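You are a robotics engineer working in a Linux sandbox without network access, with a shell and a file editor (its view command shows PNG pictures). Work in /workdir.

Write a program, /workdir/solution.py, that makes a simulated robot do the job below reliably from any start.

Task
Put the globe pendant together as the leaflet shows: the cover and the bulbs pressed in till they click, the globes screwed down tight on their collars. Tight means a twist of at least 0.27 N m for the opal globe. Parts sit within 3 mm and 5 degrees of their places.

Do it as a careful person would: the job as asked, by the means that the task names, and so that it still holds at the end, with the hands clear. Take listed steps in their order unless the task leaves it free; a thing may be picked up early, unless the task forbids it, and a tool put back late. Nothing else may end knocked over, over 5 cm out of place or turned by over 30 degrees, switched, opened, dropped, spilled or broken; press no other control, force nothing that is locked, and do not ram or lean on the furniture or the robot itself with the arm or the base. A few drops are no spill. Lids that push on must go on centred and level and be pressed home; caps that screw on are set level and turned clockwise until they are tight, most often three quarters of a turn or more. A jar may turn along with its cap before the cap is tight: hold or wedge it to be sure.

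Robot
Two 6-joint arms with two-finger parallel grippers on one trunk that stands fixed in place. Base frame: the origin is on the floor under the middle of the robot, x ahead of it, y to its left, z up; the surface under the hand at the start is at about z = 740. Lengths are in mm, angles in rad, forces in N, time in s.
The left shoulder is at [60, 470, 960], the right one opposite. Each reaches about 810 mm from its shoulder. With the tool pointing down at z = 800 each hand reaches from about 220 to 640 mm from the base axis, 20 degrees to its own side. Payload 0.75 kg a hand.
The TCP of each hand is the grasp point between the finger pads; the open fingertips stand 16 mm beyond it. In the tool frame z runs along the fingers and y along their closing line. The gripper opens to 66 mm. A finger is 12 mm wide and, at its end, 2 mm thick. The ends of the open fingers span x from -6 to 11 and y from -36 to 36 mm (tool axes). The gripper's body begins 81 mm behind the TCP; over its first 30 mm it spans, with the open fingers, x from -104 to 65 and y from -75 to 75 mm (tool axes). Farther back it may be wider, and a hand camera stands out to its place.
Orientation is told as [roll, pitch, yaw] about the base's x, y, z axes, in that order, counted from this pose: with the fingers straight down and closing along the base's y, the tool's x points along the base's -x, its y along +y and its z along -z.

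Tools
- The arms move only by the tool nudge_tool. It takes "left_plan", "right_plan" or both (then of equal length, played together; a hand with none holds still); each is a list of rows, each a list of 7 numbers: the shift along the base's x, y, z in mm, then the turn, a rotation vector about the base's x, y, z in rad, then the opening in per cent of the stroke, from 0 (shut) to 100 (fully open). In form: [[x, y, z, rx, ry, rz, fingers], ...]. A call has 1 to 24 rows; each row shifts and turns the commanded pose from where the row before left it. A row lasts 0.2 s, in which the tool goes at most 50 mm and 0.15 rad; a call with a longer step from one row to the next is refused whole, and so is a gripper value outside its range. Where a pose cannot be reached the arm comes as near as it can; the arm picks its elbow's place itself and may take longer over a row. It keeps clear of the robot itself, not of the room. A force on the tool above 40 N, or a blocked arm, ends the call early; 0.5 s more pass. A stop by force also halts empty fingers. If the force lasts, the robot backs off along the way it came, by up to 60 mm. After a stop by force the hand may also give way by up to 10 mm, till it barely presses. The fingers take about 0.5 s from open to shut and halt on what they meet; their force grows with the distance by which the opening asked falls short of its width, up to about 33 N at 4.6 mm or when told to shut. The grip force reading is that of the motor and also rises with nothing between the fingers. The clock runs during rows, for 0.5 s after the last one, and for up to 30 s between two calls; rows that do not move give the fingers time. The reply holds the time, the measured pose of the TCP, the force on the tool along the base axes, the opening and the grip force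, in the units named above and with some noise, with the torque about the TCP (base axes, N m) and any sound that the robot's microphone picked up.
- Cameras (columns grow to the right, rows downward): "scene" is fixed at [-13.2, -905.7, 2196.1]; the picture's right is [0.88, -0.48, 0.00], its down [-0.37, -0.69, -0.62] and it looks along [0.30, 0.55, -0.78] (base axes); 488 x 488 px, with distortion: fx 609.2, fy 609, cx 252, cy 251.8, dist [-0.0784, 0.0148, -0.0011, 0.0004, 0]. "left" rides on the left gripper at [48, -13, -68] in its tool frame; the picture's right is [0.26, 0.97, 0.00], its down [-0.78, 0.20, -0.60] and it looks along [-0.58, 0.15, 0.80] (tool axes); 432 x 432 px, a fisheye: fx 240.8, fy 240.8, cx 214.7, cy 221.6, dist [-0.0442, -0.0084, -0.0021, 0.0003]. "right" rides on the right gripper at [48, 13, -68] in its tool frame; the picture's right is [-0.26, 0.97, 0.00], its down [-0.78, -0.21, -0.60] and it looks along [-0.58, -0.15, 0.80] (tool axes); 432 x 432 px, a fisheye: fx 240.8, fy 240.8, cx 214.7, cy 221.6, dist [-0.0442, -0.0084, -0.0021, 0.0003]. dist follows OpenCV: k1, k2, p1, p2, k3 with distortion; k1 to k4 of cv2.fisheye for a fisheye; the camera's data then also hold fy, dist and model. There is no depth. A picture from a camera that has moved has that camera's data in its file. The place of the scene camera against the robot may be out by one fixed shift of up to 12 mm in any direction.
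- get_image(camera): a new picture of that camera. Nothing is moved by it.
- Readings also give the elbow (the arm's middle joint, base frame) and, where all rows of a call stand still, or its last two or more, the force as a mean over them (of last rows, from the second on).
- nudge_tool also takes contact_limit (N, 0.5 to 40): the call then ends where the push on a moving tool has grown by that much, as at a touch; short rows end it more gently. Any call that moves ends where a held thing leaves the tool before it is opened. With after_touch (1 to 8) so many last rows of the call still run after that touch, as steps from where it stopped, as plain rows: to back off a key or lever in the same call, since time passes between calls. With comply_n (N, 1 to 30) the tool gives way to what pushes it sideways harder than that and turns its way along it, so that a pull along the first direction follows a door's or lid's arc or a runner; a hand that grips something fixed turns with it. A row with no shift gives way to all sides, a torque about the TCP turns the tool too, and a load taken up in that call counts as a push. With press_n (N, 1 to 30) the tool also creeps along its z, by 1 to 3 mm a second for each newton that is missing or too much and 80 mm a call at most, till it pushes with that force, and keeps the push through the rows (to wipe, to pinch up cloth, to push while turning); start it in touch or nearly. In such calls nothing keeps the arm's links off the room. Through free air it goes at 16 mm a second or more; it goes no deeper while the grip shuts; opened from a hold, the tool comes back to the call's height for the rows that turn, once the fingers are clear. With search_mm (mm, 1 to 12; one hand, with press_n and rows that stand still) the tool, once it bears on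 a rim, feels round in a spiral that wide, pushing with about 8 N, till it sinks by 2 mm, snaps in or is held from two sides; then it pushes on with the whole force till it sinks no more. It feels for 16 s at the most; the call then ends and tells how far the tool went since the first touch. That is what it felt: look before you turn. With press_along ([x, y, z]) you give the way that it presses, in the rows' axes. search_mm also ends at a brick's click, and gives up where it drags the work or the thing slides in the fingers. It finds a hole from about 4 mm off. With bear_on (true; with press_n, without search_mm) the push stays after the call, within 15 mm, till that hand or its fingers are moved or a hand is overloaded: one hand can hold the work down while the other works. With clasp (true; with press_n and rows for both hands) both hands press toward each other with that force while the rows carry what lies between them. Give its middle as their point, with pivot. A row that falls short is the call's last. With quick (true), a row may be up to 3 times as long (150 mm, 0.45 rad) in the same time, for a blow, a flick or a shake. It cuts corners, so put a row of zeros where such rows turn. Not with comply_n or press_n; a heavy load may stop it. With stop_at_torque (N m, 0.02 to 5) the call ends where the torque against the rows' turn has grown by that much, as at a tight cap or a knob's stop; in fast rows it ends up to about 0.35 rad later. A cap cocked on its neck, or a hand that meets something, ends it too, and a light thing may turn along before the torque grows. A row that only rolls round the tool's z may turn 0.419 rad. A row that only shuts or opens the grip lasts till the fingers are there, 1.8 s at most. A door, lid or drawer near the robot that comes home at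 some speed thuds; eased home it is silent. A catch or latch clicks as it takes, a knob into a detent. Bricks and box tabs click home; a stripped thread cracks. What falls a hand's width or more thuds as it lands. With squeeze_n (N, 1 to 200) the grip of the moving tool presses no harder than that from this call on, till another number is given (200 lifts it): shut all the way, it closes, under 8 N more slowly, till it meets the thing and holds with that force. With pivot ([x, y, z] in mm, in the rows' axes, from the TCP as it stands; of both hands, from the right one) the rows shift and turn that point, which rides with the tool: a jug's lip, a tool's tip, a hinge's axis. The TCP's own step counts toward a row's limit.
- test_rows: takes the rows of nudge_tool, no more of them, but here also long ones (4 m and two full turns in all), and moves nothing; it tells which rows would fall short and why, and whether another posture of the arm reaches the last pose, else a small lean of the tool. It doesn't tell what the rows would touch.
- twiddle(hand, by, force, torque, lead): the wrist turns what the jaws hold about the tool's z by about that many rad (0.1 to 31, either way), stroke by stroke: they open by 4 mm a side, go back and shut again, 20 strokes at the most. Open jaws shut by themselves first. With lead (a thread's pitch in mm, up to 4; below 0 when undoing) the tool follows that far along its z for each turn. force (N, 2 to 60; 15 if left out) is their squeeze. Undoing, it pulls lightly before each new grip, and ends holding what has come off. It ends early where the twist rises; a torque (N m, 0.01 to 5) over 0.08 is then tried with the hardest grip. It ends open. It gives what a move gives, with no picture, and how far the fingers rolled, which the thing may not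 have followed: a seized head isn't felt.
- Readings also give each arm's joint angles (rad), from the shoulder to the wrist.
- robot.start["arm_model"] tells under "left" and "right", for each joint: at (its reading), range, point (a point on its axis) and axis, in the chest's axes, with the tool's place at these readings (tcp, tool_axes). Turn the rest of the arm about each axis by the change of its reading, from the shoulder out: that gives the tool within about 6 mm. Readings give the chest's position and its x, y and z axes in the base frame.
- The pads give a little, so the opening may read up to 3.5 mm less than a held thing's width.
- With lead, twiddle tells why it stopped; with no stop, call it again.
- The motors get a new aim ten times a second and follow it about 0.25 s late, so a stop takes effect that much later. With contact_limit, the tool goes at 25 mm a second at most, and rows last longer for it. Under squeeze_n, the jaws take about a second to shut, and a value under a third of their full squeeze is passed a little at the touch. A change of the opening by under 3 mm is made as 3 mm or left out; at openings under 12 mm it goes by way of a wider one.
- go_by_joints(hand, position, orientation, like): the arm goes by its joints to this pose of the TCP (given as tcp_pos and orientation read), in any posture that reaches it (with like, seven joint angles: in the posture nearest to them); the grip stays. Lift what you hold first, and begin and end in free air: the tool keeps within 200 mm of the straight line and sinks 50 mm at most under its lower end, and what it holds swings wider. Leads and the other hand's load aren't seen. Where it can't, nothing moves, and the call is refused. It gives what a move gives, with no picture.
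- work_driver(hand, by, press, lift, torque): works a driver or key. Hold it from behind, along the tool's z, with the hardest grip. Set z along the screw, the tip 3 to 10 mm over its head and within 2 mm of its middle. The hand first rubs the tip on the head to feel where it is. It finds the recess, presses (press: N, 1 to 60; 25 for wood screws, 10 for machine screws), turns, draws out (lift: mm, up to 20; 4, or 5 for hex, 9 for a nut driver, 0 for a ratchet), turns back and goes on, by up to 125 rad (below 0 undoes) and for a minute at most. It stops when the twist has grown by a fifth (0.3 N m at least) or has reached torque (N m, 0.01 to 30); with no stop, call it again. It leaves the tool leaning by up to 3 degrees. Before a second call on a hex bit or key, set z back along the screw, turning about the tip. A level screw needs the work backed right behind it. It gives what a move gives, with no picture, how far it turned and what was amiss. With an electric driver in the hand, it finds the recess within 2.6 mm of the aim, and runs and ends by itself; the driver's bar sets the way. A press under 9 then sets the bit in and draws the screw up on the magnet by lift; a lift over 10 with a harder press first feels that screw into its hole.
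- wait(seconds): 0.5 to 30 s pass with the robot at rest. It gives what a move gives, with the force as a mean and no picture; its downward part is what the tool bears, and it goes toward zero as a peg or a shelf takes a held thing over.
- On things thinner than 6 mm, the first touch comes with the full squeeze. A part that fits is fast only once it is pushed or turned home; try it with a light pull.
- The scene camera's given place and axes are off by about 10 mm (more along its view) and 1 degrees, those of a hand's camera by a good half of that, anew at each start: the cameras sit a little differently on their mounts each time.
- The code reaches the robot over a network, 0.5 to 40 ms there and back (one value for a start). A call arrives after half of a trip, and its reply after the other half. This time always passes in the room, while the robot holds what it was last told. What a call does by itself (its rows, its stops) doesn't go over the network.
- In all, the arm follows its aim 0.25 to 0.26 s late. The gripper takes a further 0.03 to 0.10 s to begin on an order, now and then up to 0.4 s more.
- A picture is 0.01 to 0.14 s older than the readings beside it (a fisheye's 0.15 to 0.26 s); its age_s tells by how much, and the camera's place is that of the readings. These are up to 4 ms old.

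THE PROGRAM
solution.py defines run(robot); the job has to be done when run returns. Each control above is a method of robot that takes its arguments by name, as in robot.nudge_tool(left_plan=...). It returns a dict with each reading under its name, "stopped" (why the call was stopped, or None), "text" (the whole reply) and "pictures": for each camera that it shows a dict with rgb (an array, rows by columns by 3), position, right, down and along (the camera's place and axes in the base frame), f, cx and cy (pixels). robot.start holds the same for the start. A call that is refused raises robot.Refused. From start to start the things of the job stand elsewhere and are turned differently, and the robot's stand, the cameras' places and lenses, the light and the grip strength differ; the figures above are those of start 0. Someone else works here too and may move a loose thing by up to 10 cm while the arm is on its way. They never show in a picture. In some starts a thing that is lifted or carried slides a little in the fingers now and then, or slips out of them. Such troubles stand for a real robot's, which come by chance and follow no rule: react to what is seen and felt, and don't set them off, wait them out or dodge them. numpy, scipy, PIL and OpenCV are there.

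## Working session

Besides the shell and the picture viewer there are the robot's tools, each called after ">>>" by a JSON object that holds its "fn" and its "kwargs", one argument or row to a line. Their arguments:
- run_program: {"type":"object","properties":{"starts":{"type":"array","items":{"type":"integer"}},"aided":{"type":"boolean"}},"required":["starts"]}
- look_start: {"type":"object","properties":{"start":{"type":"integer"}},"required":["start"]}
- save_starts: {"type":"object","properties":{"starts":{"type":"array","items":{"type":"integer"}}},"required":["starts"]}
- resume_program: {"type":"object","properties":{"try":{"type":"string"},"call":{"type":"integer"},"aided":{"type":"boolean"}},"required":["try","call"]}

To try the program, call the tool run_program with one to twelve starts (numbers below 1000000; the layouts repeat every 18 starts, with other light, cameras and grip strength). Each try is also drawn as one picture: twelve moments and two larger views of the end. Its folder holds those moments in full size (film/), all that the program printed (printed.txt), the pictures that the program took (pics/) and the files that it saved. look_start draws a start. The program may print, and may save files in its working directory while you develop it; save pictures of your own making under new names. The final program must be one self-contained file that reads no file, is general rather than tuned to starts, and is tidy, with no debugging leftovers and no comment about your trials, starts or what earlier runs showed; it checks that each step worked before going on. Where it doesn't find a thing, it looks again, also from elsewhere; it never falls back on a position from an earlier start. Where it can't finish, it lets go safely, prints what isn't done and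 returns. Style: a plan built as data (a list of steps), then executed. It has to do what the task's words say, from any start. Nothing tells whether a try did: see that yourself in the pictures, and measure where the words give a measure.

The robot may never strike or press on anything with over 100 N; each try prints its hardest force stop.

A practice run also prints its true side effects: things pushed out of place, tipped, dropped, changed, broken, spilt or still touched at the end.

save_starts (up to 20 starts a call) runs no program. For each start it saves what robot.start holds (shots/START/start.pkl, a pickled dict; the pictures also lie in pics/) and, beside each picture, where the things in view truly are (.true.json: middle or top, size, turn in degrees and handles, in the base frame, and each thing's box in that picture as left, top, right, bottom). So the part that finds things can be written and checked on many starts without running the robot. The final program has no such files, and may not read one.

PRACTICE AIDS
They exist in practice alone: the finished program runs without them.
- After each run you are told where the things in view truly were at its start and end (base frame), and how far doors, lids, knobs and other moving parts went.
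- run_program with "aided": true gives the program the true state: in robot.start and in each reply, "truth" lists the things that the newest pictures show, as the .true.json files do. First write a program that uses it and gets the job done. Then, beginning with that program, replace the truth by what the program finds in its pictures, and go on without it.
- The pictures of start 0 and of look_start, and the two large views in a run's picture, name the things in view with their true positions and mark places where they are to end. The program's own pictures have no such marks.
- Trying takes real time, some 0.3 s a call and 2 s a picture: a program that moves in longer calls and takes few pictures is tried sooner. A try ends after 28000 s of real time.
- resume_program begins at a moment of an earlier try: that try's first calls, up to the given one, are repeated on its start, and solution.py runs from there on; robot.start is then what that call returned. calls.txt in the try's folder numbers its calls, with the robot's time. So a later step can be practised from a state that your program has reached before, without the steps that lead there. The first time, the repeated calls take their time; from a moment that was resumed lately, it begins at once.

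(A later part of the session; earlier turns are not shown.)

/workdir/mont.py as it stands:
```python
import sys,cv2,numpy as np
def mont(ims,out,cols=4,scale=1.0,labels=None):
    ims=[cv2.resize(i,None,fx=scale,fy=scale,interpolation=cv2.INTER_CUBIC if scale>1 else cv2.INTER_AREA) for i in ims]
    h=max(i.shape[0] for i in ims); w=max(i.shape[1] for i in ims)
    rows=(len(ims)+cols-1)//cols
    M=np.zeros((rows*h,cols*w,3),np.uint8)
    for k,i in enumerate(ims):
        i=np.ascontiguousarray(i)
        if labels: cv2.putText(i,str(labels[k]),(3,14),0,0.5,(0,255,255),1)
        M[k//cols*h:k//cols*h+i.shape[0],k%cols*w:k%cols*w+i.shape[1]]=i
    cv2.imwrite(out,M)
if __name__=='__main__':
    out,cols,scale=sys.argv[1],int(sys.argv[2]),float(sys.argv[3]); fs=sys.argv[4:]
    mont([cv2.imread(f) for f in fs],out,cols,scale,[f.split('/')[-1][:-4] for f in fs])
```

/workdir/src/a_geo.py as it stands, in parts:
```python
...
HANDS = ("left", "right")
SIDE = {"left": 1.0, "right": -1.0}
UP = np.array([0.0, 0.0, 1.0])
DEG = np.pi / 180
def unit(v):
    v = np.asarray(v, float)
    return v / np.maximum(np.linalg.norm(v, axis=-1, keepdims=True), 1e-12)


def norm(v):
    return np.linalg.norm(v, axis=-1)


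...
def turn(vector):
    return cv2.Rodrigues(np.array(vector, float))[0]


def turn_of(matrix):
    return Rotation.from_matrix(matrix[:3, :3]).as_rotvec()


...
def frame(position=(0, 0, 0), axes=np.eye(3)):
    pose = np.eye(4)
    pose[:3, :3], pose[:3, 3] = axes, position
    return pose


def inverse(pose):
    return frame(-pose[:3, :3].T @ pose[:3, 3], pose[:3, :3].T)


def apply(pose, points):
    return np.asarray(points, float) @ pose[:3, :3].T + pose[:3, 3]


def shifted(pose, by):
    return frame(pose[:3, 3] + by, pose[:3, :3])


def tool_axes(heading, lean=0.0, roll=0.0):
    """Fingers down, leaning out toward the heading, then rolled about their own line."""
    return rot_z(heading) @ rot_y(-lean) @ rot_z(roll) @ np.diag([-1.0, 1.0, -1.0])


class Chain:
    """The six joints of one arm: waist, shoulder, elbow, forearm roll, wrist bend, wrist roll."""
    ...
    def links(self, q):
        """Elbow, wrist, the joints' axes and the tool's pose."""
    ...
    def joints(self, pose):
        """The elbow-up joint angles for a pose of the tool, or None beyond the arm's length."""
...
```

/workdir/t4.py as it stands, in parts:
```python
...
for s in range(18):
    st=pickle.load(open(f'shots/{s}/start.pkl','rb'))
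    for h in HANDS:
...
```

View /workdir/v/a.png

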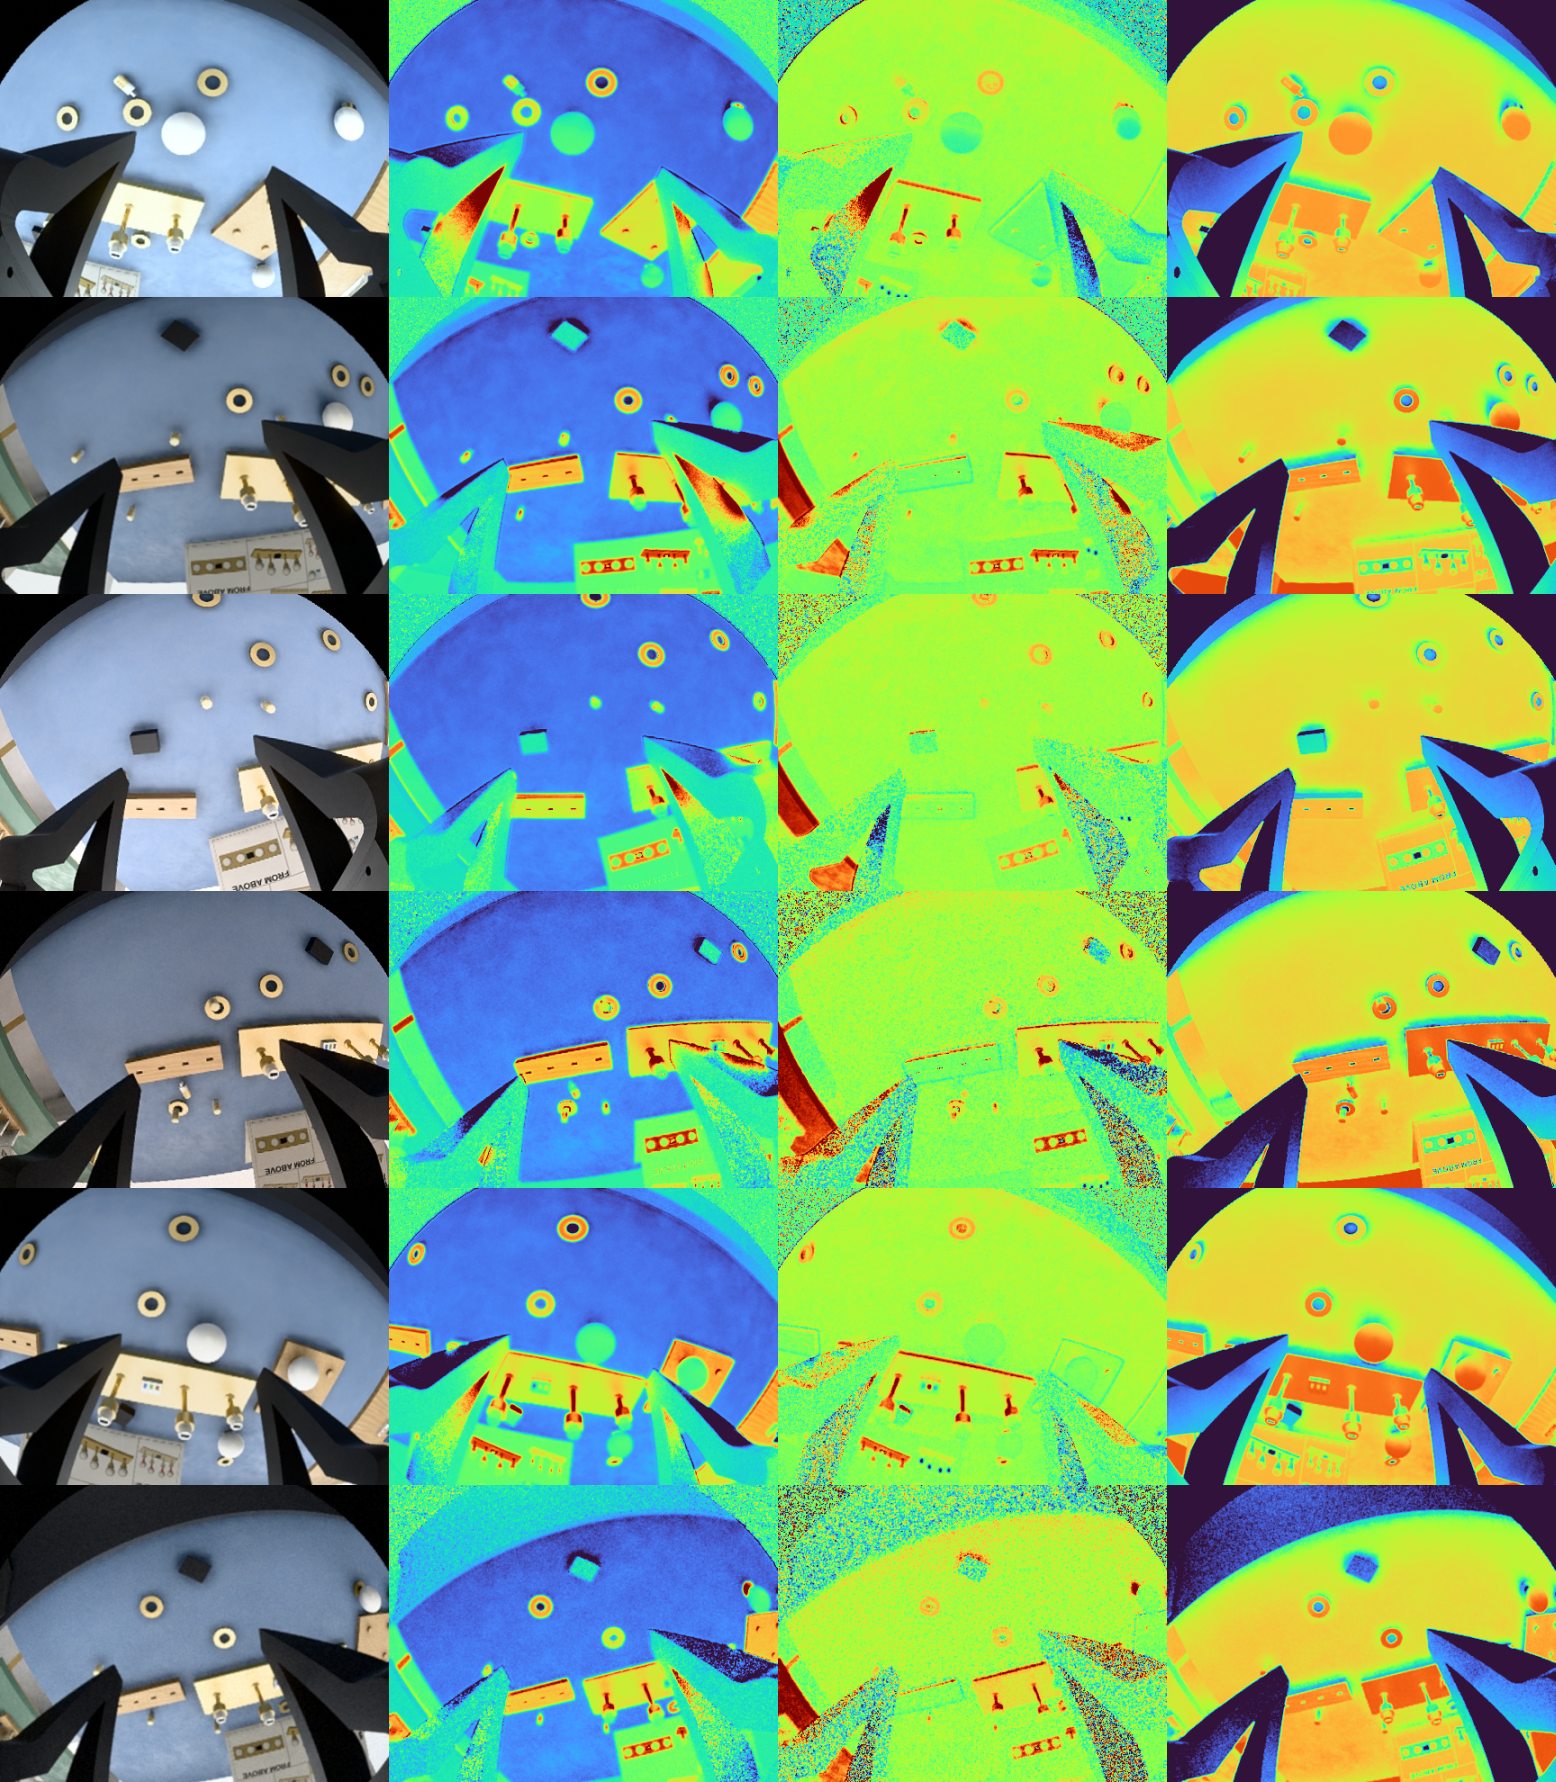

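```bash
cd /workdir && cat > src/b_view.py <<'EOF'
TABLE = 740.0
GLOBE_R, GLOBE_UP = 30.0, 34.0
COLLAR_R, COLLAR_HOLE, COLLAR_H = 20.0, 10.6, 9.0


def ramp(x, low, high):
    return np.clip((x - low) / (high - low), 0, 1)


class View:
    """A picture, its lens, its camera's pose, and maps of how well each pixel fits each material."""

    def __init__(self, picture, pose):
        self.pose = pose
        self.focal = np.array([picture["f"], picture["fy"]])
        self.middle = np.array([picture["cx"], picture["cy"]])
        self.bend = np.array(picture["dist"], float)
        self.fisheye = picture["model"] == "fisheye"
        rgb = np.asarray(picture["rgb"], np.float32)
        self.size = np.array(rgb.shape[1::-1])
        soft = cv2.GaussianBlur(rgb, (0, 0), 0.6)
        blue = (soft[..., 2] > 1.14 * soft[..., 0] + 3) & (soft[..., 2] > 70) & (soft[..., 2] < 2.1 * soft[..., 0])
        table = np.median(rgb[blue], 0) if blue.sum() > 1000 else np.array([120, 143, 174], np.float32)
        ratio = np.log((soft + 8) / (table + 8))
        self.colour = rgb / table.mean()
        self.warm = warm = ratio[..., 0] - ratio[..., 2]
        self.light = light = ratio.mean(2)
        lit = ramp(light, -1.0, -0.7)
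        self.maps = {
            "thing": ramp(warm, 0.1, 0.24) * lit,
            "white": ramp(warm, 0.08, 0.22) * ramp(warm, 0.56, 0.44) * ramp(light, -0.7, -0.4),
            "brass": ramp(warm, 0.3, 0.55) * lit,
            "dark": ramp(light, -0.3, -0.8),
        }
        self.clear = np.zeros(warm.shape, np.float32)
        self.clear[3:-3, 3:-3] = 1
        if self.fisheye:
            rows, columns = np.indices(warm.shape)
            self.clear *= np.hypot(columns - self.middle[0], rows - self.middle[1]) < 0.95 * self.focal[0]

    @property
    def eye(self):
        return self.pose[:3, 3]

    def spread(self, angle):
        """How far from the picture's middle, in focal lengths, a ray at this angle lands."""
        k = self.bend
        if self.fisheye:
            s = angle * angle
            return angle * (1 + s * (k[0] + s * (k[1] + s * (k[2] + s * k[3]))))
        t = np.tan(np.minimum(angle, 1.0))
        return t * (1 + t * t * (k[0] + t * t * k[1]))

    def project(self, points, pose=None):
        pose = self.pose if pose is None else pose
        p = (np.asarray(points, float) - pose[:3, 3]) @ pose[:3, :3]
        off = np.maximum(np.hypot(p[..., 0], p[..., 1]), 1e-9)
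        angle = np.minimum(np.arctan2(off, p[..., 2]), 1.6)
        return self.middle + self.focal * p[..., :2] * (self.spread(angle) / off)[..., None]

    def rays(self, pixels):
        p = (np.asarray(pixels, float) - self.middle) / self.focal
        angles = np.linspace(0, 1.5 if self.fisheye else 1.0, 600)
        angle = np.interp(norm(p), self.spread(angles), angles)[..., None]
        return np.concatenate([unit(p) * np.sin(angle), np.cos(angle)], -1) @ self.pose[:3, :3].T

    def at_height(self, pixels, z):
        rays = self.rays(pixels)
        return self.eye + rays * ((z - self.eye[2]) / np.minimum(rays[..., 2:], -1e-3))

    @staticmethod
    def sample(image, pixels):
        p = np.asarray(pixels, np.float32)
        flat = p.reshape(-1, p.shape[-2] if p.ndim > 1 else 1, 2)
        return cv2.remap(image, flat, None, cv2.INTER_LINEAR).reshape(p.shape[:-1] + image.shape[2:])

    def shows(self, material, points):
        return self.sample(self.maps[material], self.project(points))

    def sees(self, points):
        return self.sample(self.clear, self.project(points)) > 0.99


def square_to(axis):
    """Two unit vectors that make a right-handed set with the axis."""
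    u = unit(np.cross(axis, [1.0, 0, 0] if abs(axis[0]) < 0.9 else [0, 1.0, 0]))
    return u, np.cross(axis, u)


def arc(centre, u, v, radius, first=0.0, last=2 * np.pi, count=36):
    a = np.linspace(first, last, count + 1)[:, None]
    return centre + radius * (np.cos(a) * u + np.sin(a) * v)


def line(a, b, count=8):
    return np.linspace(a, b, count + 1)


def ball_outline(centre, radius, eye):
    distance = norm(eye - centre)
    axis = (eye - centre) / distance
    return arc(centre + axis * radius ** 2 / distance, *square_to(axis),
               radius * np.sqrt(max(1 - (radius / distance) ** 2, 0.01)), count=60)


class Fit:
    """Parameters of a shape fitted to the edges in pictures.

    shape(x, view) gives (curve, material) pairs; seen from the camera, the material is on the curve's left.
    """
    STEP = 0.5

    def __init__(self, views, shape, start, doubt, reaches=(6, 3, 2), hidden=None):
        self.views, self.shape, self.hidden = views, shape, hidden
        self.x, start, doubt = np.array(start, float), np.array(start, float), np.array(doubt, float)
        steps = np.minimum(doubt * 0.01, 0.02)
        for reach in reaches:
            self.search(reach)
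            base = self.misses(self.x)
            slopes = np.stack([(self.misses(self.x + d) - base) / d.sum() for d in np.diag(steps)], 1)
            change = np.zeros(len(start))
            for width in np.geomspace(reach, max(0.6, reach / 4), 6):
                miss = base + slopes @ change
                weight = self.strength / (1 + (miss / width) ** 2) ** 2
                self.firmness = slopes.T @ (slopes * weight[:, None]) + np.diag(doubt ** -2.0)
                pull = slopes.T @ (weight * miss) + (self.x + change - start) / doubt ** 2
                change -= np.linalg.solve(self.firmness, pull)
            self.x = self.x + change
        self.miss = self.misses(self.x)
        self.hits = (np.abs(self.miss) < 1.0) & (self.strength > 0.25)
        self.seen = float(self.open.mean())
        self.support = float(self.hits.sum() / max(self.open.sum(), 1))

    def trace(self, x, view):
        curves = self.shape(x, view)
        points = np.concatenate([curve for curve, _ in curves])
        pixels = view.project(points)
        starts = np.ones(len(points), bool)
        starts[np.cumsum([len(curve) for curve, _ in curves]) - 1] = False
        i = np.flatnonzero(starts)
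        return curves, (points[i] + points[i + 1]) / 2, pixels[i], pixels[i + 1]

    def misses(self, x):
        pixels = np.concatenate([self.trace(x, view)[2] for view in self.views])
        return np.sum((pixels - self.found) * self.normals, 1)

    def search(self, reach):
        parts = [self.search_view(view, reach) for view in self.views]
        self.found, self.normals, self.strength, self.open, self.curve = (np.concatenate(p) for p in zip(*parts))

    def search_view(self, view, reach):
        curves, points, a, b = self.trace(self.x, view)
        curve = np.repeat(np.arange(len(curves)), [len(c) - 1 for c, _ in curves])
        normals = unit((b - a)[:, ::-1] * [-1, 1])
        offsets = np.arange(-reach - 2.5, reach + 2.51, self.STEP)
        grid = a[:, None] + offsets[:, None] * normals[:, None]
        colour, clear = view.sample(view.colour, grid), view.sample(view.clear, grid) > 0.99
        inside = np.zeros(grid.shape[:2])
        for material in {m for _, m in curves}:
            rows = np.array([m == material for _, m in curves])[curve]
            inside[rows] = view.sample(view.maps[material], grid[rows])
        edge = norm(colour[:, 5:-3] - colour[:, 3:-5]) + 0.5 * norm(colour[:, 6:-2] - colour[:, 2:-6])
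        proper = ramp(inside[:, :-8] - inside[:, 8:], 0.0, 0.35) * clear[:, :-8] * clear[:, 8:]
        score = (np.sqrt(edge) * proper * np.exp(-0.5 * (offsets[4:-4] / (1.2 * reach)) ** 2))[:, 1:-1]
        score *= (edge[:, 1:-1] >= edge[:, :-2]) & (edge[:, 1:-1] > edge[:, 2:])
        n, k = np.arange(len(a)), score.argmax(1) + 1
        before, peak, after = edge[n, k - 1], edge[n, k], edge[n, k + 1]
        fine = np.clip(0.5 * (after - before) / np.maximum(2 * peak - before - after, 1e-6), -0.5, 0.5)
        shown = clear[:, len(offsets) // 2 - 4] & clear[:, len(offsets) // 2 + 4] & (norm(b - a) > 1e-3)
        if self.hidden:
            shown &= ~self.hidden(view, points)
        strength = ramp(peak, 0.04, 0.25) * proper[n, k] * (score[n, k - 1] > 0) * shown
        return a + normals * (offsets[k + 4] + fine * self.STEP)[:, None], normals, strength, shown, curve


def facing(centre, axis, eye):
    """Unit vectors square to an axis: the one toward the eye and the one that it sees pointing right."""
    toward = eye - centre
    u = unit(toward - axis * (toward @ axis))
    return u, np.cross(axis, u)


def collar_shape(top, eye, axis=UP):
    u, v = facing(top, axis, eye)
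    return [(arc(top, u, v, COLLAR_R, count=48), "shine"), (arc(top, u, -v, COLLAR_HOLE, count=28), "shine")]


def peaks(score, least, apart):
    tops = (score >= cv2.dilate(score, np.ones((apart, apart), np.uint8))) & (score > least)
    cells = sorted(np.argwhere(tops), key=lambda c: -score[c[0], c[1]])
    kept = []
    for cell in cells:
        if all(norm(cell - other) > apart / 2 for other in kept):
            kept.append(cell)
    return kept


class Plan:
    """A map of the table top, rows along x and columns along y."""
    CELL, CORNER, SHAPE = 2.0, np.array([130.0, -720.0]), (380, 740)

    @classmethod
    def points(cls, z):
        xy = np.moveaxis(np.indices(cls.SHAPE), 0, -1) * cls.CELL + cls.CORNER
        return np.dstack([xy, np.full(cls.SHAPE, z)])

    @classmethod
    def place(cls, cell, z):
        return np.append(cell * cls.CELL + cls.CORNER, z)

    @classmethod
    def ring_mean(cls, image, inner, outer):
        n = int(outer / cls.CELL) + 1
        r = np.hypot(*np.mgrid[-n:n + 1, -n:n + 1]) * cls.CELL
        kernel = ((r >= inner) & (r <= outer)).astype(np.float32)
        return cv2.filter2D(image, -1, kernel / kernel.sum())


def spot_collars(view):
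    pixels = view.project(Plan.points(TABLE + COLLAR_H))
    brass = view.sample(view.maps["brass"] * view.clear, pixels)
    score = Plan.ring_mean(brass, 13, 18) - np.maximum(0.7 * Plan.ring_mean(brass, 0, 6), Plan.ring_mean(brass, 25, 30))
    found = []
    for cell in peaks(score, 0.35, 15)[:10]:
        start = Plan.place(cell, TABLE + COLLAR_H)
        fit = Fit([view], lambda x, v: collar_shape(x, v.eye), start, [30, 30, 30], (3, 2, 1.5))
        if fit.support > 0.65 and fit.seen > 0.6 and norm(fit.x - start) < 0.2 * norm(start - view.eye):
            found.append(fit)
    return found


def spot_globes(view):
    white = (view.maps["white"] * view.clear > 0.5).astype(np.uint8)
    depth = cv2.distanceTransform(white, cv2.DIST_L2, 5)
    found = []
    for cell in peaks(depth, 6, 13)[:40]:
        start = view.at_height(cell[::-1], TABLE + GLOBE_UP)
        radius = view.focal[0] * GLOBE_R / norm(start - view.eye)
        if not 0.55 < depth[cell[0], cell[1]] / radius < 1.3:
            continue
        fit = Fit([view], lambda x, v: [(ball_outline(x, GLOBE_R, v.eye), "white")], start, [40, 40, 40],
                  (max(4, int(radius / 2)), 4, 2, 1.5))
        if (fit.support > 0.6 and fit.seen > 0.55 and norm(fit.x - start) < 0.2 * norm(start - view.eye)
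                and all(norm(fit.x - other.x) > GLOBE_R for other in found)):
            found.append(fit)
    return found
EOF
sed -i 's|            "dark": ramp(light, -0.3, -0.8),|            "dark": ramp(light, -0.3, -0.8),\n            "shine": light + 0.6 * warm,|' src/b_view.py
cat > lib.py <<'EOF'
import pickle,sys,glob,time,json,os
for _f in sorted(glob.glob('/workdir/src/[a-y]_*.py')):
    exec(compile(open(_f).read(),_f,'exec'))
from mont import mont
EVENTS=[]
np.set_printoptions(precision=1,suppress=True,linewidth=180)
def read(r,h):
    return frame(r[h+'_tcp_pos'],Rotation.from_euler('xyz',r[h+'_orientation']).as_matrix()@tool_axes(0))
def campose(p):
    u,_,vt=np.linalg.svd(np.array([p['right'],p['down'],p['along']]).T); return frame(p['position'],u@vt)
def load(d): return pickle.load(open(f'/workdir/runs/{d}/log.pkl','rb'))
def pics(L):
    for i,(n,kw,r,_) in enumerate(L):
        if 'clock' in r: last=r
        if n=='get_image': yield i,kw['camera'],r['pictures'][kw['camera']],last
def truths(L):
    T={}
    for n,kw,r,_ in L:
        for t in r.get('truth',[]): T[(t['name'],tuple(t['centre']))]=t
    return list(T.values())
def draw(rgb,fits,view,z=3,crop=None,size=None):
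    im=cv2.resize(np.ascontiguousarray(rgb[...,::-1]),None,fx=z,fy=z,interpolation=cv2.INTER_CUBIC)
    allp=[]
    for f in fits:
        o=0
        for v in f.views:
            a=f.trace(f.x,v)[2]
            if v is view:
                allp.append(a)
                for k,p in enumerate(a):
                    c=(0,200,0) if f.hits[o+k] else (0,0,255) if f.open[o+k] else (255,0,255)
                    cv2.circle(im,tuple(np.round(((p+.5)*z-.5)*4).astype(int)),4,c,-1,cv2.LINE_AA,2)
            o+=len(a)
    if crop and allp:
        P=np.clip(np.concatenate(allp),0,431); c=(P.min(0)+P.max(0))/2; r=(P.max(0)-P.min(0)).max()/2+crop
        im=cv2.getRectSubPix(im,(int(2*r*z),)*2,tuple(map(float,c*z)))
    if size: im=cv2.resize(im,(size,size),interpolation=cv2.INTER_AREA)
    return im
EOF
cat > t5.py <<'EOF'
from lib import *
out=[];ims=[]
for s in (0,1,4,6,8,13):
    L=load(f'004_start{s}');TR=truths(L);t0=time.time();bad=0
    for i,h,p,last in pics(L):
        if i>52: break
        v=View(p,campose(p)); v.clear*=cv2.dilate(cv2.morphologyEx((v.light<-0.8).astype(np.uint8),cv2.MORPH_OPEN,np.ones((17,17),np.uint8)),np.ones((5,5),np.uint8))==0
        F=[('brass collar',f,5) for f in spot_collars(v)]+[('opal globe',f,2) for f in spot_globes(v)]
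        ob=[]
        for n,f,dz in F:
            t=min([t for t in TR if t['name']==n],key=lambda t:norm(v.project(t['centre'])-v.project(f.x)))
            if norm(v.project(t['centre'])-v.project(f.x))>35: bad+=1; continue
            if t['tilt']>1: continue
            ob.append((n,np.array(t['centre'])+[0,0,dz],apply(inverse(v.pose),f.x),f.support,f.seen))
        out.append((s,h,i,read(last,h),v.pose,ob,last))
        if i in(11,12): ims.append(draw(p['rgb'],[f for _,f,_ in F],v,2,size=560))
    print(s,time.time()-t0,bad,[len(o[5]) for o in out if o[0]==s])
pickle.dump(out,open('obs.pkl','wb'));mont(ims[:6],'v/a.png',3)
EOF
python3 t5.py
```

```text
0 3.436864137649536 1 [1, 3, 5, 0, 0, 2, 4, 0, 3, 5, 2, 0, 0, 3, 4, 0, 0, 3, 3, 0, 0, 1, 6, 0, 2, 5, 4, 1, 2, 5, 6, 0, 1, 0]
1 3.2049872875213623 2 [2, 7, 4, 2, 0, 5, 3, 0, 3, 3, 4, 4, 2, 1, 3, 0, 3, 1, 1, 2, 2, 2, 3, 0, 2, 4, 2, 1, 1, 3, 2, 1, 2, 0]
4 3.201396942138672 1 [3, 3, 4, 5, 2, 5, 5, 0, 2, 2, 5, 0, 3, 4, 7, 0, 4, 5, 5, 0, 2, 1, 6, 0, 1, 5, 3, 0, 5, 5, 4, 0, 1, 1]
6 3.496216058731079 3 [0, 4, 5, 0, 1, 3, 4, 0, 1, 5, 3, 0, 2, 3, 2, 0, 1, 6, 4, 0, 2, 4, 4, 0, 4, 2, 3, 0, 3, 5, 5, 0, 0, 0]
8 3.486041307449341 3 [3, 4, 4, 1, 4, 5, 2, 0, 6, 3, 2, 0, 2, 4, 2, 4, 4, 5, 3, 2, 2, 6, 3, 0, 5, 5, 2, 1, 2, 3, 3, 0, 2, 0]
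13 3.529461622238159 2 [4, 4, 3, 0, 2, 6, 3, 2, 5, 6, 3, 0, 3, 2, 3, 0, 3, 4, 1, 0, 5, 2, 2, 1, 1, 2, 3, 1, 3, 4, 3, 2, 2, 0]
```

View /workdir/v/a.png

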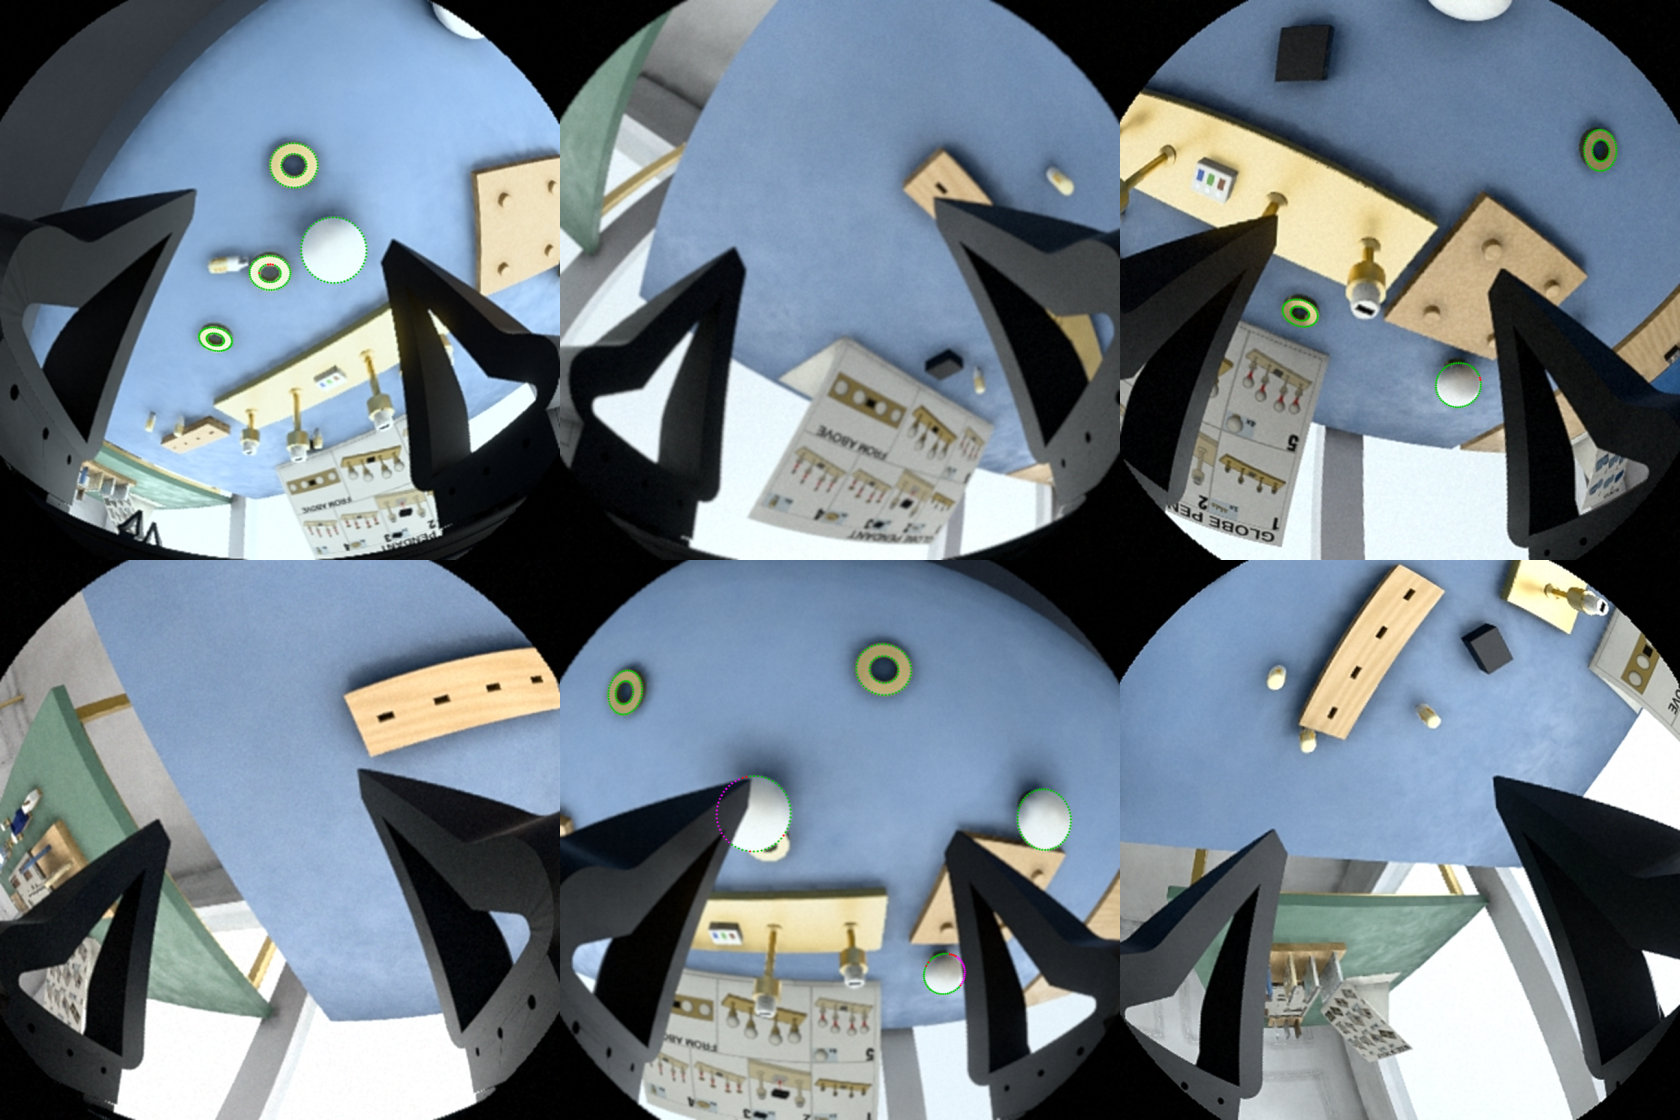

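```bash
cd /workdir && cat > t6.py <<'EOF'
from lib import *
from scipy.optimize import least_squares
np.set_printoptions(precision=2,suppress=True,linewidth=200)
O=pickle.load(open('obs.pkl','rb'))
def grav(c,q):
    e,w,A,T=c.links(q); s=c.shoulder
    M=[((s+e)/2,0.8,1),((e+w)/2,0.75,2),(apply(T,[-8,0,-115]),0.75,5)]
    P=[s,s,e,w,w,w]
    return np.array([sum(A[j]@np.cross(p-P[j],[0,0,-9.81*m]) for p,m,l in M if l>=j)/1000 for j in range(6)])
for s in (0,1,4,6,8,13):
  for h in HANDS:
    c=Chain([60,470*SIDE[h],960])
    V=[(c.joints(o[3]),inverse(o[3])@o[4],o[5]) for o in O if o[0]==s and o[1]==h and o[5]]
    G=[grav(c,v[0]) for v in V]
    if s==0: print(V[0][1][:3]); print(np.array(G)[:4])
    def f(x,sig,full=False):
        r=[];d=[]
        for (q,M,ob),g in zip(V,G):
            T=frame(x[24:27],turn(x[27:30]*DEG))@c.pose(q+(x[:6]+x[12:18]*g+x[18:24]*np.tanh(g/0.02))*DEG)@frame(x[6:9])@M@frame(axes=turn(x[9:12]*DEG))
            for n,P,m,su,se in ob:
                a=apply(inverse(T),P); r+=list((unit(a)-unit(m))*norm(a)); d.append((n,norm(m)/norm(a)))
        return (np.array(r),d) if full else np.r_[np.array(r)/0.5,x/sig]
    for name,on in (('A',()),('B',(0,)),('C',(1,)),('BC',(0,1)),('BCD',(0,1,2))):
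        sig=np.r_[[4]*6,[5]*3,[.6]*3,[1e-4]*18]
        if 0 in on: sig[12:18]=[1,.3,.5,3,3,3]
        if 1 in on: sig[18:24]=1
        if 2 in on: sig[24:30]=[10]*3+[2]*3
        z=least_squares(f,np.zeros(30),args=(sig,),loss='soft_l1',x_scale=sig,max_nfev=25)
        r,d=f(z.x,sig,True); e=norm(r.reshape(-1,3))
        print(s,h,name,len(e),'med %.2f p90 %.2f'%(np.median(e),np.percentile(e,90)),*([z.x[:6],z.x[6:12],z.x[12:18],z.x[18:24]] if name=='BC' else [z.x[:6],z.x[6:12]] if name=='A' else [z.x[24:]] if name=='BCD' else []))
    print('   depth',[(n,round(np.median([k for m,k in d if m==n]),3),round(np.std([k for m,k in d if m==n]),3)) for n in set(m for m,_ in d)])
EOF
time python3 t6.py | sed 's/np.float64//g'
```

```text
[[  0.26  -0.77  -0.58  48.08]
 [  0.97   0.21   0.15 -11.84]
 [  0.    -0.6    0.8  -67.15]]
[[ 0.    4.37  3.22 -0.06  0.08 -0.  ]
 [ 0.    7.01  3.32  0.2   0.06 -0.02]
 [ 0.    5.1   3.18  0.01  0.05 -0.  ]
 [ 0.    4.14  3.17  0.18  0.13 -0.01]]
0 left A 43 med 0.88 p90 2.12 [ 0.09  0.32 -0.43  0.21  1.11  0.18] [-4.58 -1.21 -7.   -0.25 -0.29 -0.2 ]
0 left B 43 med 0.79 p90 2.23
0 left C 43 med 0.90 p90 2.12
0 left BC 43 med 0.76 p90 1.91 [ 0.1   1.38 -0.78  0.23  0.97  0.19] [ -2.77  -1.08 -10.63  -0.46  -0.36  -0.25] [ 0.   -0.08  0.05 -1.4  -0.4   0.17] [-0.    0.08 -0.05  0.04 -0.   -0.39]
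0 left BCD 43 med 0.53 p90 1.13 [ 0.67  0.71 -2.84  0.02  0.21 -0.19]
   depth [('opal globe', (0.99), (0.005)), ('brass collar', (0.943), (0.011))]
[[ -0.25  -0.77  -0.58  47.47]
 [  0.97  -0.2   -0.15  12.91]
 [ -0.    -0.6    0.8  -67.25]]
[[ 0.    6.39  3.26  0.08  0.1  -0.  ]
 [ 0.    7.79  3.4   0.14  0.11  0.  ]
 [ 0.    4.58  3.27 -0.05  0.25  0.01]
 [ 0.    5.58  3.16 -0.01  0.18  0.  ]]
0 right A 28 med 0.82 p90 1.72 [-0.96  0.28 -0.19  1.91  1.04  2.93] [-3.81  0.02 -6.1   0.48  0.02  0.04]
0 right B 28 med 0.79 p90 1.85
0 right C 28 med 0.82 p90 1.85
0 right BC 28 med 0.74 p90 1.92 [-0.85  0.52 -1.09  1.69  1.42  3.03] [-3.47 -0.09 -7.45  0.4   0.02  0.04] [ 0.   -0.01  0.2  -1.77 -1.51 -0.06] [ 0.    0.03 -0.07  0.21  0.12  0.  ]
0 right BCD 28 med 0.42 p90 0.74 [  0.44 -16.18  -9.22  -0.97   0.4   -0.25]
   depth [('opal globe', (0.993), (0.003)), ('brass collar', (0.946), (0.021))]
1 left A 39 med 1.56 p90 2.86 [-0.89  0.28 -0.24  3.48  0.36  1.15] [-1.52  2.63  7.38 -0.03  0.05  0.01]
1 left B 39 med 1.52 p90 2.59
1 left C 39 med 1.46 p90 2.50
1 left BC 39 med 1.18 p90 2.39 [-1.02  1.38 -1.03  3.52  0.72  1.03] [ 0.71  3.79  7.46 -0.26 -0.12 -0.14] [-0.   -0.09  0.04  0.82  0.31 -0.23] [ 0.    0.08 -0.06 -0.25  0.01  0.12]
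1 left BCD 39 med 0.80 p90 1.46 [ 2.42 -1.51  0.44  0.05 -0.43 -0.94]
   depth [('opal globe', (0.996), (0.008)), ('brass collar', (0.967), (0.021))]
1 right A 36 med 1.00 p90 2.02 [-0.25 -0.29 -0.15  0.19  1.43 -3.04] [-1.47  5.36 -0.74  0.46  0.23 -0.08]
1 right B 36 med 0.71 p90 1.78
1 right C 36 med 0.84 p90 1.82
1 right BC 36 med 0.70 p90 1.97 [-0.44 -0.83  0.2   0.29  1.32 -3.29] [-2.47  5.73  0.74  0.66  0.24 -0.01] [-0.    0.06 -0.07  0.81  1.05 -0.2 ] [ 0.   -0.05  0.01 -0.06  0.08 -0.04]
1 right BCD 36 med 0.43 p90 0.85 [-2.3  -4.24 -5.21 -0.35  0.9  -0.74]
   depth [('opal globe', (0.996), (0.005)), ('brass collar', (0.957), (0.015))]
4 left A 62 med 1.46 p90 3.35 [ 0.69  1.07 -0.7  -0.7   0.98 -0.65] [ 2.4  -5.36 -2.15  0.02 -0.14  0.1 ]
4 left B 62 med 1.42 p90 3.27
4 left C 62 med 1.46 p90 3.25
4 left BC 62 med 1.32 p90 3.18 [ 0.74  0.72 -0.83 -0.81  0.98 -0.57] [ 1.88 -5.62 -0.63  0.09 -0.07  0.15] [-0.    0.01  0.09  0.71 -0.41 -0.29] [-0.    0.04 -0.05 -0.11  0.13  0.19]
4 left BCD 62 med 0.55 p90 0.96 [ 4.52  2.38 -3.51 -0.02 -0.55 -1.02]
   depth [('opal globe', (0.992), (0.008)), ('brass collar', (0.954), (0.017))]
4 right A 36 med 0.63 p90 1.59 [-0.17 -0.03 -0.14  1.11 -0.32  0.91] [-1.94  4.59  6.55  0.36  0.02 -0.03]
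4 right B 36 med 0.51 p90 0.90
4 right C 36 med 0.65 p90 1.68
4 right BC 36 med 0.48 p90 0.87 [-0.35 -0.36  1.65  1.3  -0.43  0.74] [-2.87  5.03  7.3   0.41 -0.04 -0.1 ] [-0.    0.03 -0.55 -0.81  2.    0.27] [-0.   -0.02  0.1   0.14  0.02  0.06]
4 right BCD 36 med 0.34 p90 0.66 [-2.19 -3.47 -3.04 -0.3   0.43 -0.77]
   depth [('opal globe', (1.0), (0.006)), ('brass collar', (0.957), (0.007))]
6 left A 44 med 1.99 p90 3.20 [-1.14 -0.01  0.41  1.71 -1.4  -1.9 ] [ 4.75  7.93  0.55  0.31 -0.8  -0.62]
6 left B 44 med 1.31 p90 3.02
6 left C 44 med 1.68 p90 3.38
6 left BC 44 med 1.26 p90 3.11 [-1.01 -0.49 -0.09  1.41 -0.59 -1.86] [ 2.56  7.29  6.07  0.44 -0.62 -0.58] [ 0.   -0.01  0.06  3.1   1.32  0.33] [-0.   -0.03 -0.01 -0.03 -0.01 -0.35]
6 left BCD 44 med 0.56 p90 1.29 [-3.74 -2.22 -1.01 -0.1   0.27  0.79]
   depth [('opal globe', (0.994), (0.007)), ('brass collar', (0.952), (0.02))]
6 right A 32 med 0.49 p90 0.92 [-0.35  0.28 -0.36  1.36  0.15  2.97] [  5.17   1.68 -10.59  -0.91   0.82   0.54]
6 right B 32 med 0.36 p90 0.72
6 right C 32 med 0.38 p90 0.92
6 right BC 32 med 0.30 p90 0.83 [-0.4  -0.15 -1.11  1.38 -0.04  2.9 ] [ 4.04  1.55 -8.76 -0.7   0.84  0.56] [ 0.   -0.    0.37  0.43 -0.06 -0.42] [ 0.   -0.01 -0.07  0.    0.07  0.1 ]
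6 right BCD 32 med 0.22 p90 0.41 [-2.88 -8.83 -0.61 -0.36  0.65 -1.07]
   depth [('opal globe', (0.992), (0.005)), ('brass collar', (0.953), (0.007))]
8 left A 51 med 1.19 p90 2.30 [ 1.54 -0.2   0.01 -4.17  0.54  0.75] [-5.45  2.08  9.8   0.25 -0.54 -0.4 ]
8 left B 51 med 1.06 p90 2.35
8 left C 51 med 1.11 p90 2.13
8 left BC 51 med 1.15 p90 2.18 [ 1.57  0.   -0.06 -4.19  0.79  0.85] [-5.11  2.17 10.62  0.19 -0.56 -0.46] [ 0.   -0.02 -0.06 -0.08  0.54 -0.54] [-0.    0.   -0.    0.05 -0.06  0.25]
8 left BCD 51 med 0.54 p90 0.98 [ 1.58 -3.81  0.71 -0.46 -0.03 -0.3 ]
   depth [('opal globe', (1.0), (0.006)), ('brass collar', (0.957), (0.032))]
8 right A 43 med 1.14 p90 2.38 [ 0.52 -0.15  0.35  0.01 -1.56 -0.73] [ 3.91 -3.86  0.95 -0.42 -0.32 -0.13]
8 right B 43 med 0.88 p90 2.51
8 right C 43 med 1.12 p90 2.46
8 right BC 43 med 0.93 p90 2.63 [ 0.42 -1.03  1.1   0.16 -1.41 -0.88] [ 2.88 -4.24  3.69 -0.31 -0.35 -0.14] [-0.    0.08 -0.2   0.77  1.43 -0.68] [ 0.   -0.06  0.07  0.01 -0.04  0.07]
8 right BCD 43 med 0.66 p90 1.23 [-4.07 -1.87 11.21 -0.11  0.48 -1.19]
   depth [('opal globe', (0.996), (0.007)), ('brass collar', (0.954), (0.012))]
13 left A 49 med 1.16 p90 2.43 [ 0.18  0.93 -0.68  0.25  1.51  5.38] [-3.8  -4.4  -6.69  0.05  0.19  0.32]
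13 left B 49 med 0.93 p90 2.29
13 left C 49 med 1.09 p90 2.28
13 left BC 49 med 0.88 p90 2.29 [ 0.18  0.97 -0.51  0.24  1.58  5.39] [-3.66 -4.41 -5.87 -0.02  0.19  0.32] [-0.   -0.02 -0.07 -0.46  1.01 -0.89] [ 0.    0.06 -0.03  0.09 -0.05  0.03]
13 left BCD 49 med 0.48 p90 1.30 [ 1.66  3.85 -4.14  0.16  0.05 -0.32]
   depth [('opal globe', (0.993), (0.006)), ('brass collar', (0.955), (0.02))]
13 right A 36 med 0.98 p90 1.82 [ 0.11 -0.05  0.64  0.91 -2.23  1.28] [ 0.41  2.63 -1.41 -0.37  0.25  0.19]
13 right B 36 med 0.66 p90 1.85
13 right C 36 med 0.78 p90 1.91
13 right BC 36 med 0.65 p90 1.88 [ 0.18 -0.89  0.8   0.75 -1.92  1.49] [-1.72  3.19  0.89 -0.16  0.27  0.17] [-0.    0.06 -0.02  1.54 -0.15  0.32] [ 0.   -0.05  0.05  0.05 -0.02  0.32]
13 right BCD 36 med 0.32 p90 0.64 [-1.54 -5.8  -1.63 -0.45  0.1  -0.63]
   depth [('opal globe', (0.986), (0.011)), ('brass collar', (0.941), (0.013))]
real	0m44.694s
user	0m44.825s
sys	0m0.052s
```

```bash
cd /workdir && cat > t7.py <<'EOF'
from lib import *
np.set_printoptions(precision=2,suppress=True,linewidth=200)
O=pickle.load(open('obs.pkl','rb'))
M0={}
for h in HANDS:
    Ms=np.array([inverse(o[3])@o[4] for o in O if o[1]==h]); M0[h]=np.median(Ms,0); u,_,vt=np.linalg.svd(M0[h][:3,:3]); M0[h][:3,:3]=u@vt
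    print(h,Ms.mean(0)[:3,3],Ms.std(0)[:3,3],np.round(turn_of(M0[h]),4).tolist(),np.round(M0[h][:3,:3],4).tolist()); 
    st=[pickle.load(open(f'shots/{s}/start.pkl','rb')) for s in range(18)]
    Ms=np.array([inverse(read(s,h))@campose(s['pictures'][h]) for s in st]);print(Ms.mean(0)[:3,3],Ms.std(0)[:3,3])
def grav(c,q):
    e,w,A,T=c.links(q); s=c.shoulder
    M=[((s+e)/2,0.8,1),((e+w)/2,0.75,2),(apply(T,[-8,0,-115]),0.75,5)]
    P=[s,s,e,w,w,w]
    return np.array([sum(A[j]@np.cross(p-P[j],[0,0,-9.81*m]) for p,m,l in M if l>=j)/1000 for j in range(6)])
from scipy.optimize import least_squares
res={}
for s in (0,1,4,6,8,13):
  for h in HANDS:
    c=Chain([60,470*SIDE[h],960])
    for src in ('cam','tcp'):
      V=[(c.joints(o[3] if src=='tcp' else o[4]@inverse(M0[h])),o[5]) for o in O if o[0]==s and o[1]==h and o[5]]
      G=[grav(c,v[0]) for v in V]
      keys=sorted({tuple(o[1]) for v in V for o in v[1]})
      def f(x):
        r=[]
        for (q,ob),g in zip(V,G):
            e,w,A,T=c.links(q+(x[:6]+x[12:18]*g+x[18:24]*np.tanh(g/0.02)+x[32:38]*q)*DEG)
            T=frame(x[24:27],turn(x[27:30]*DEG))@shifted(T,x[30]*unit(e-c.shoulder)+x[31]*unit(w-e))@frame(x[6:9])@M0[h]@frame(axes=turn(x[9:12]*DEG))
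            for n,P,m,su,se in ob:
                if su<0.85 or se<0.9: continue
                k=38+3*keys.index(tuple(P))
                a=apply(inverse(T),P+x[k:k+3]); r+=list((unit(a)-unit(m))[:2]*240)
        return np.array(r)
      N=38+3*len(keys)
      full=np.r_[[2]*6,[5]*3,[.6]*3,[1,.3,.5,3,3,3],[.3]*6,[4]*3,[.4]*3,[2,2],[.5]*6,[.4]*(N-38)]
      z=least_squares(lambda x:np.r_[f(x)/.2,x/full],np.zeros(N),x_scale=full,max_nfev=5)
      J=z.jac[:-N]*.2; y=J@z.x-f(z.x)
      for name,off in dict(full=[],noflex=range(12,18),nolash=range(18,24),nobasep=range(24,27),nobaser=range(27,30),nolen=[30,31],nogain=range(32,38),only_basep=[*range(12,24),*range(27,38)],basep_flex=[*range(18,24),*range(27,38)]).items():
          sg=full.copy(); sg[list(off)]=0
          ev=[]
          for n in (.05,.08,.12,.18,.27,.4,.6):
              K=(J*sg**2)@J.T+n*n*np.eye(len(y)); ev.append(-.5*y@np.linalg.solve(K,y)-.5*np.linalg.slogdet(K)[1])
          res.setdefault((src,name),[]).append(ev)
      if src=='cam': print(s,h,z.x[12:18],z.x[18:24],z.x[24:32])
for k,v in res.items(): print(k,np.sum(v,0).round())
EOF
time python3 t7.py
```

```text
left [ 47.66 -12.67 -67.29] [0.54 0.52 0.2 ] [-0.5438, -0.4183, 1.2641] [[0.2562, -0.7758, -0.5766], [0.9666, 0.2055, 0.1529], [-0.0001, -0.5966, 0.8026]]
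[ 47.18 -12.71 -66.61] [1.59 0.64 2.02]
right [ 47.63  12.67 -67.03] [0.48 0.46 0.23] [-0.4485, -0.5822, 1.7592] [[-0.2559, -0.7757, -0.5769], [0.9667, -0.2055, -0.1525], [-0.0002, -0.5967, 0.8025]]
[ 47.75  12.71 -66.77] [0.99 0.65 0.95]
0 left [-0.   -0.02 -0.19  0.1   0.2   0.16] [ 0.    0.02 -0.   -0.04 -0.06  0.05] [ 0.59 -0.12  1.63 -0.15  0.09 -0.06  0.64 -0.32]
0 right [ 0.   -0.09 -0.13 -0.63 -0.47  0.07] [0.   0.01 0.03 0.07 0.03 0.02] [ 0.81 -1.32  2.45 -0.    0.19  0.03 -0.79 -0.01]
1 left [ 0.   -0.06 -0.5   1.41 -1.12 -0.57] [-0.    0.05  0.03  0.01  0.    0.2 ] [ 4.8  -0.3  -3.71  0.09 -0.42 -0.42  2.15 -2.61]
1 right [-0.    0.06 -0.36 -0.86  1.69 -0.09] [ 0.   -0.03  0.02  0.03  0.07 -0.12] [-2.88 -2.61 -2.52 -0.13  0.55 -0.25  0.76  0.79]
4 left [-0.    0.01 -0.27 -1.44 -0.39 -0.8 ] [ 0.    0.01  0.01 -0.   -0.03  0.04] [ 7.92  2.16 -1.46  0.06 -0.53 -0.58 -0.7  -2.2 ]
4 right [-0.    0.02 -0.23 -0.76  0.49 -0.11] [ 0.   -0.    0.01  0.07  0.03 -0.03] [-2.01  0.04 -0.7  -0.05  0.04 -0.18 -0.67  0.75]
6 left [-0.    0.    0.08  3.3  -0.43 -0.1 ] [-0.    0.02 -0.04 -0.06  0.06  0.09] [-3.72 -3.65 -0.2  -0.18 -0.01  0.24  0.17 -2.23]
6 right [-0.    0.05  0.42  1.68  0.11  0.04] [-0.   -0.02 -0.03 -0.21  0.02  0.05] [-0.54 -1.27  0.73  0.02  0.07 -0.09 -0.89  0.31]
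8 left [ 0.   -0.12  0.41  0.67  0.35 -0.59] [ 0.    0.   -0.    0.06 -0.03 -0.01] [ 1.42  0.22  3.41 -0.18  0.12 -0.06  0.89 -1.07]
8 right [-0.    0.1   0.06  0.1   0.95  0.09] [-0.    0.01 -0.03 -0.04 -0.11  0.32] [-6.61  5.2   5.73  0.31  0.24 -0.46 -2.3   0.86]
13 left [-0.   -0.15 -0.2   0.15  1.49 -0.32] [-0.    0.02 -0.    0.06  0.01  0.11] [ 2.52  4.44 -1.54  0.26 -0.03 -0.15 -1.47  0.55]
13 right [-0.   -0.01  0.    0.4  -0.14 -0.17] [-0.    0.01 -0.01 -0.    0.   -0.09] [-2.72 -0.55  0.34 -0.01 -0.09 -0.23  0.61 -0.63]
('cam', 'full') [-3433. -1310.  -570.  -283.  -216.  -262.  -373.]
('cam', 'noflex') [-4584. -1698.  -701.  -307.  -200.  -232.  -340.]
('cam', 'nolash') [-3845. -1424.  -583.  -256.  -179.  -225.  -341.]
('cam', 'nobasep') [-3614. -1396.  -616.  -309.  -232.  -272.  -378.]
('cam', 'nobaser') [-3668. -1429.  -635.  -317.  -232.  -266.  -369.]
('cam', 'nolen') [-3800. -1425.  -607.  -292.  -215.  -258.  -369.]
('cam', 'nogain') [-5273. -1982.  -826.  -360.  -222.  -242.  -346.]
('cam', 'only_basep') [-9026. -3321. -1315.  -484.  -194.  -159.  -250.]
('cam', 'basep_flex') [-6440. -2432. -1005.  -410.  -211.  -207.  -304.]
('tcp', 'full') [-3141. -1165.  -490.  -240.  -194.  -250.  -367.]
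('tcp', 'noflex') [-3971. -1439.  -576.  -247.  -171.  -217.  -333.]
('tcp', 'nolash') [-3524. -1283.  -513.  -221.  -161.  -216.  -336.]
('tcp', 'nobasep') [-3272. -1224.  -523.  -260.  -207.  -259.  -372.]
('tcp', 'nobaser') [-3308. -1255.  -544.  -272.  -210.  -255.  -364.]
('tcp', 'nolen') [-3365. -1231.  -508.  -241.  -190.  -246.  -363.]
('tcp', 'nogain') [-4655. -1724.  -701.  -300.  -193.  -228.  -339.]
('tcp', 'only_basep') [-8144. -2985. -1169.  -420.  -166.  -147.  -244.]
('tcp', 'basep_flex') [-5791. -2170.  -886.  -356.  -186.  -195.  -299.]
real	0m10.232s
user	0m18.512s
sys	0m0.055s
```

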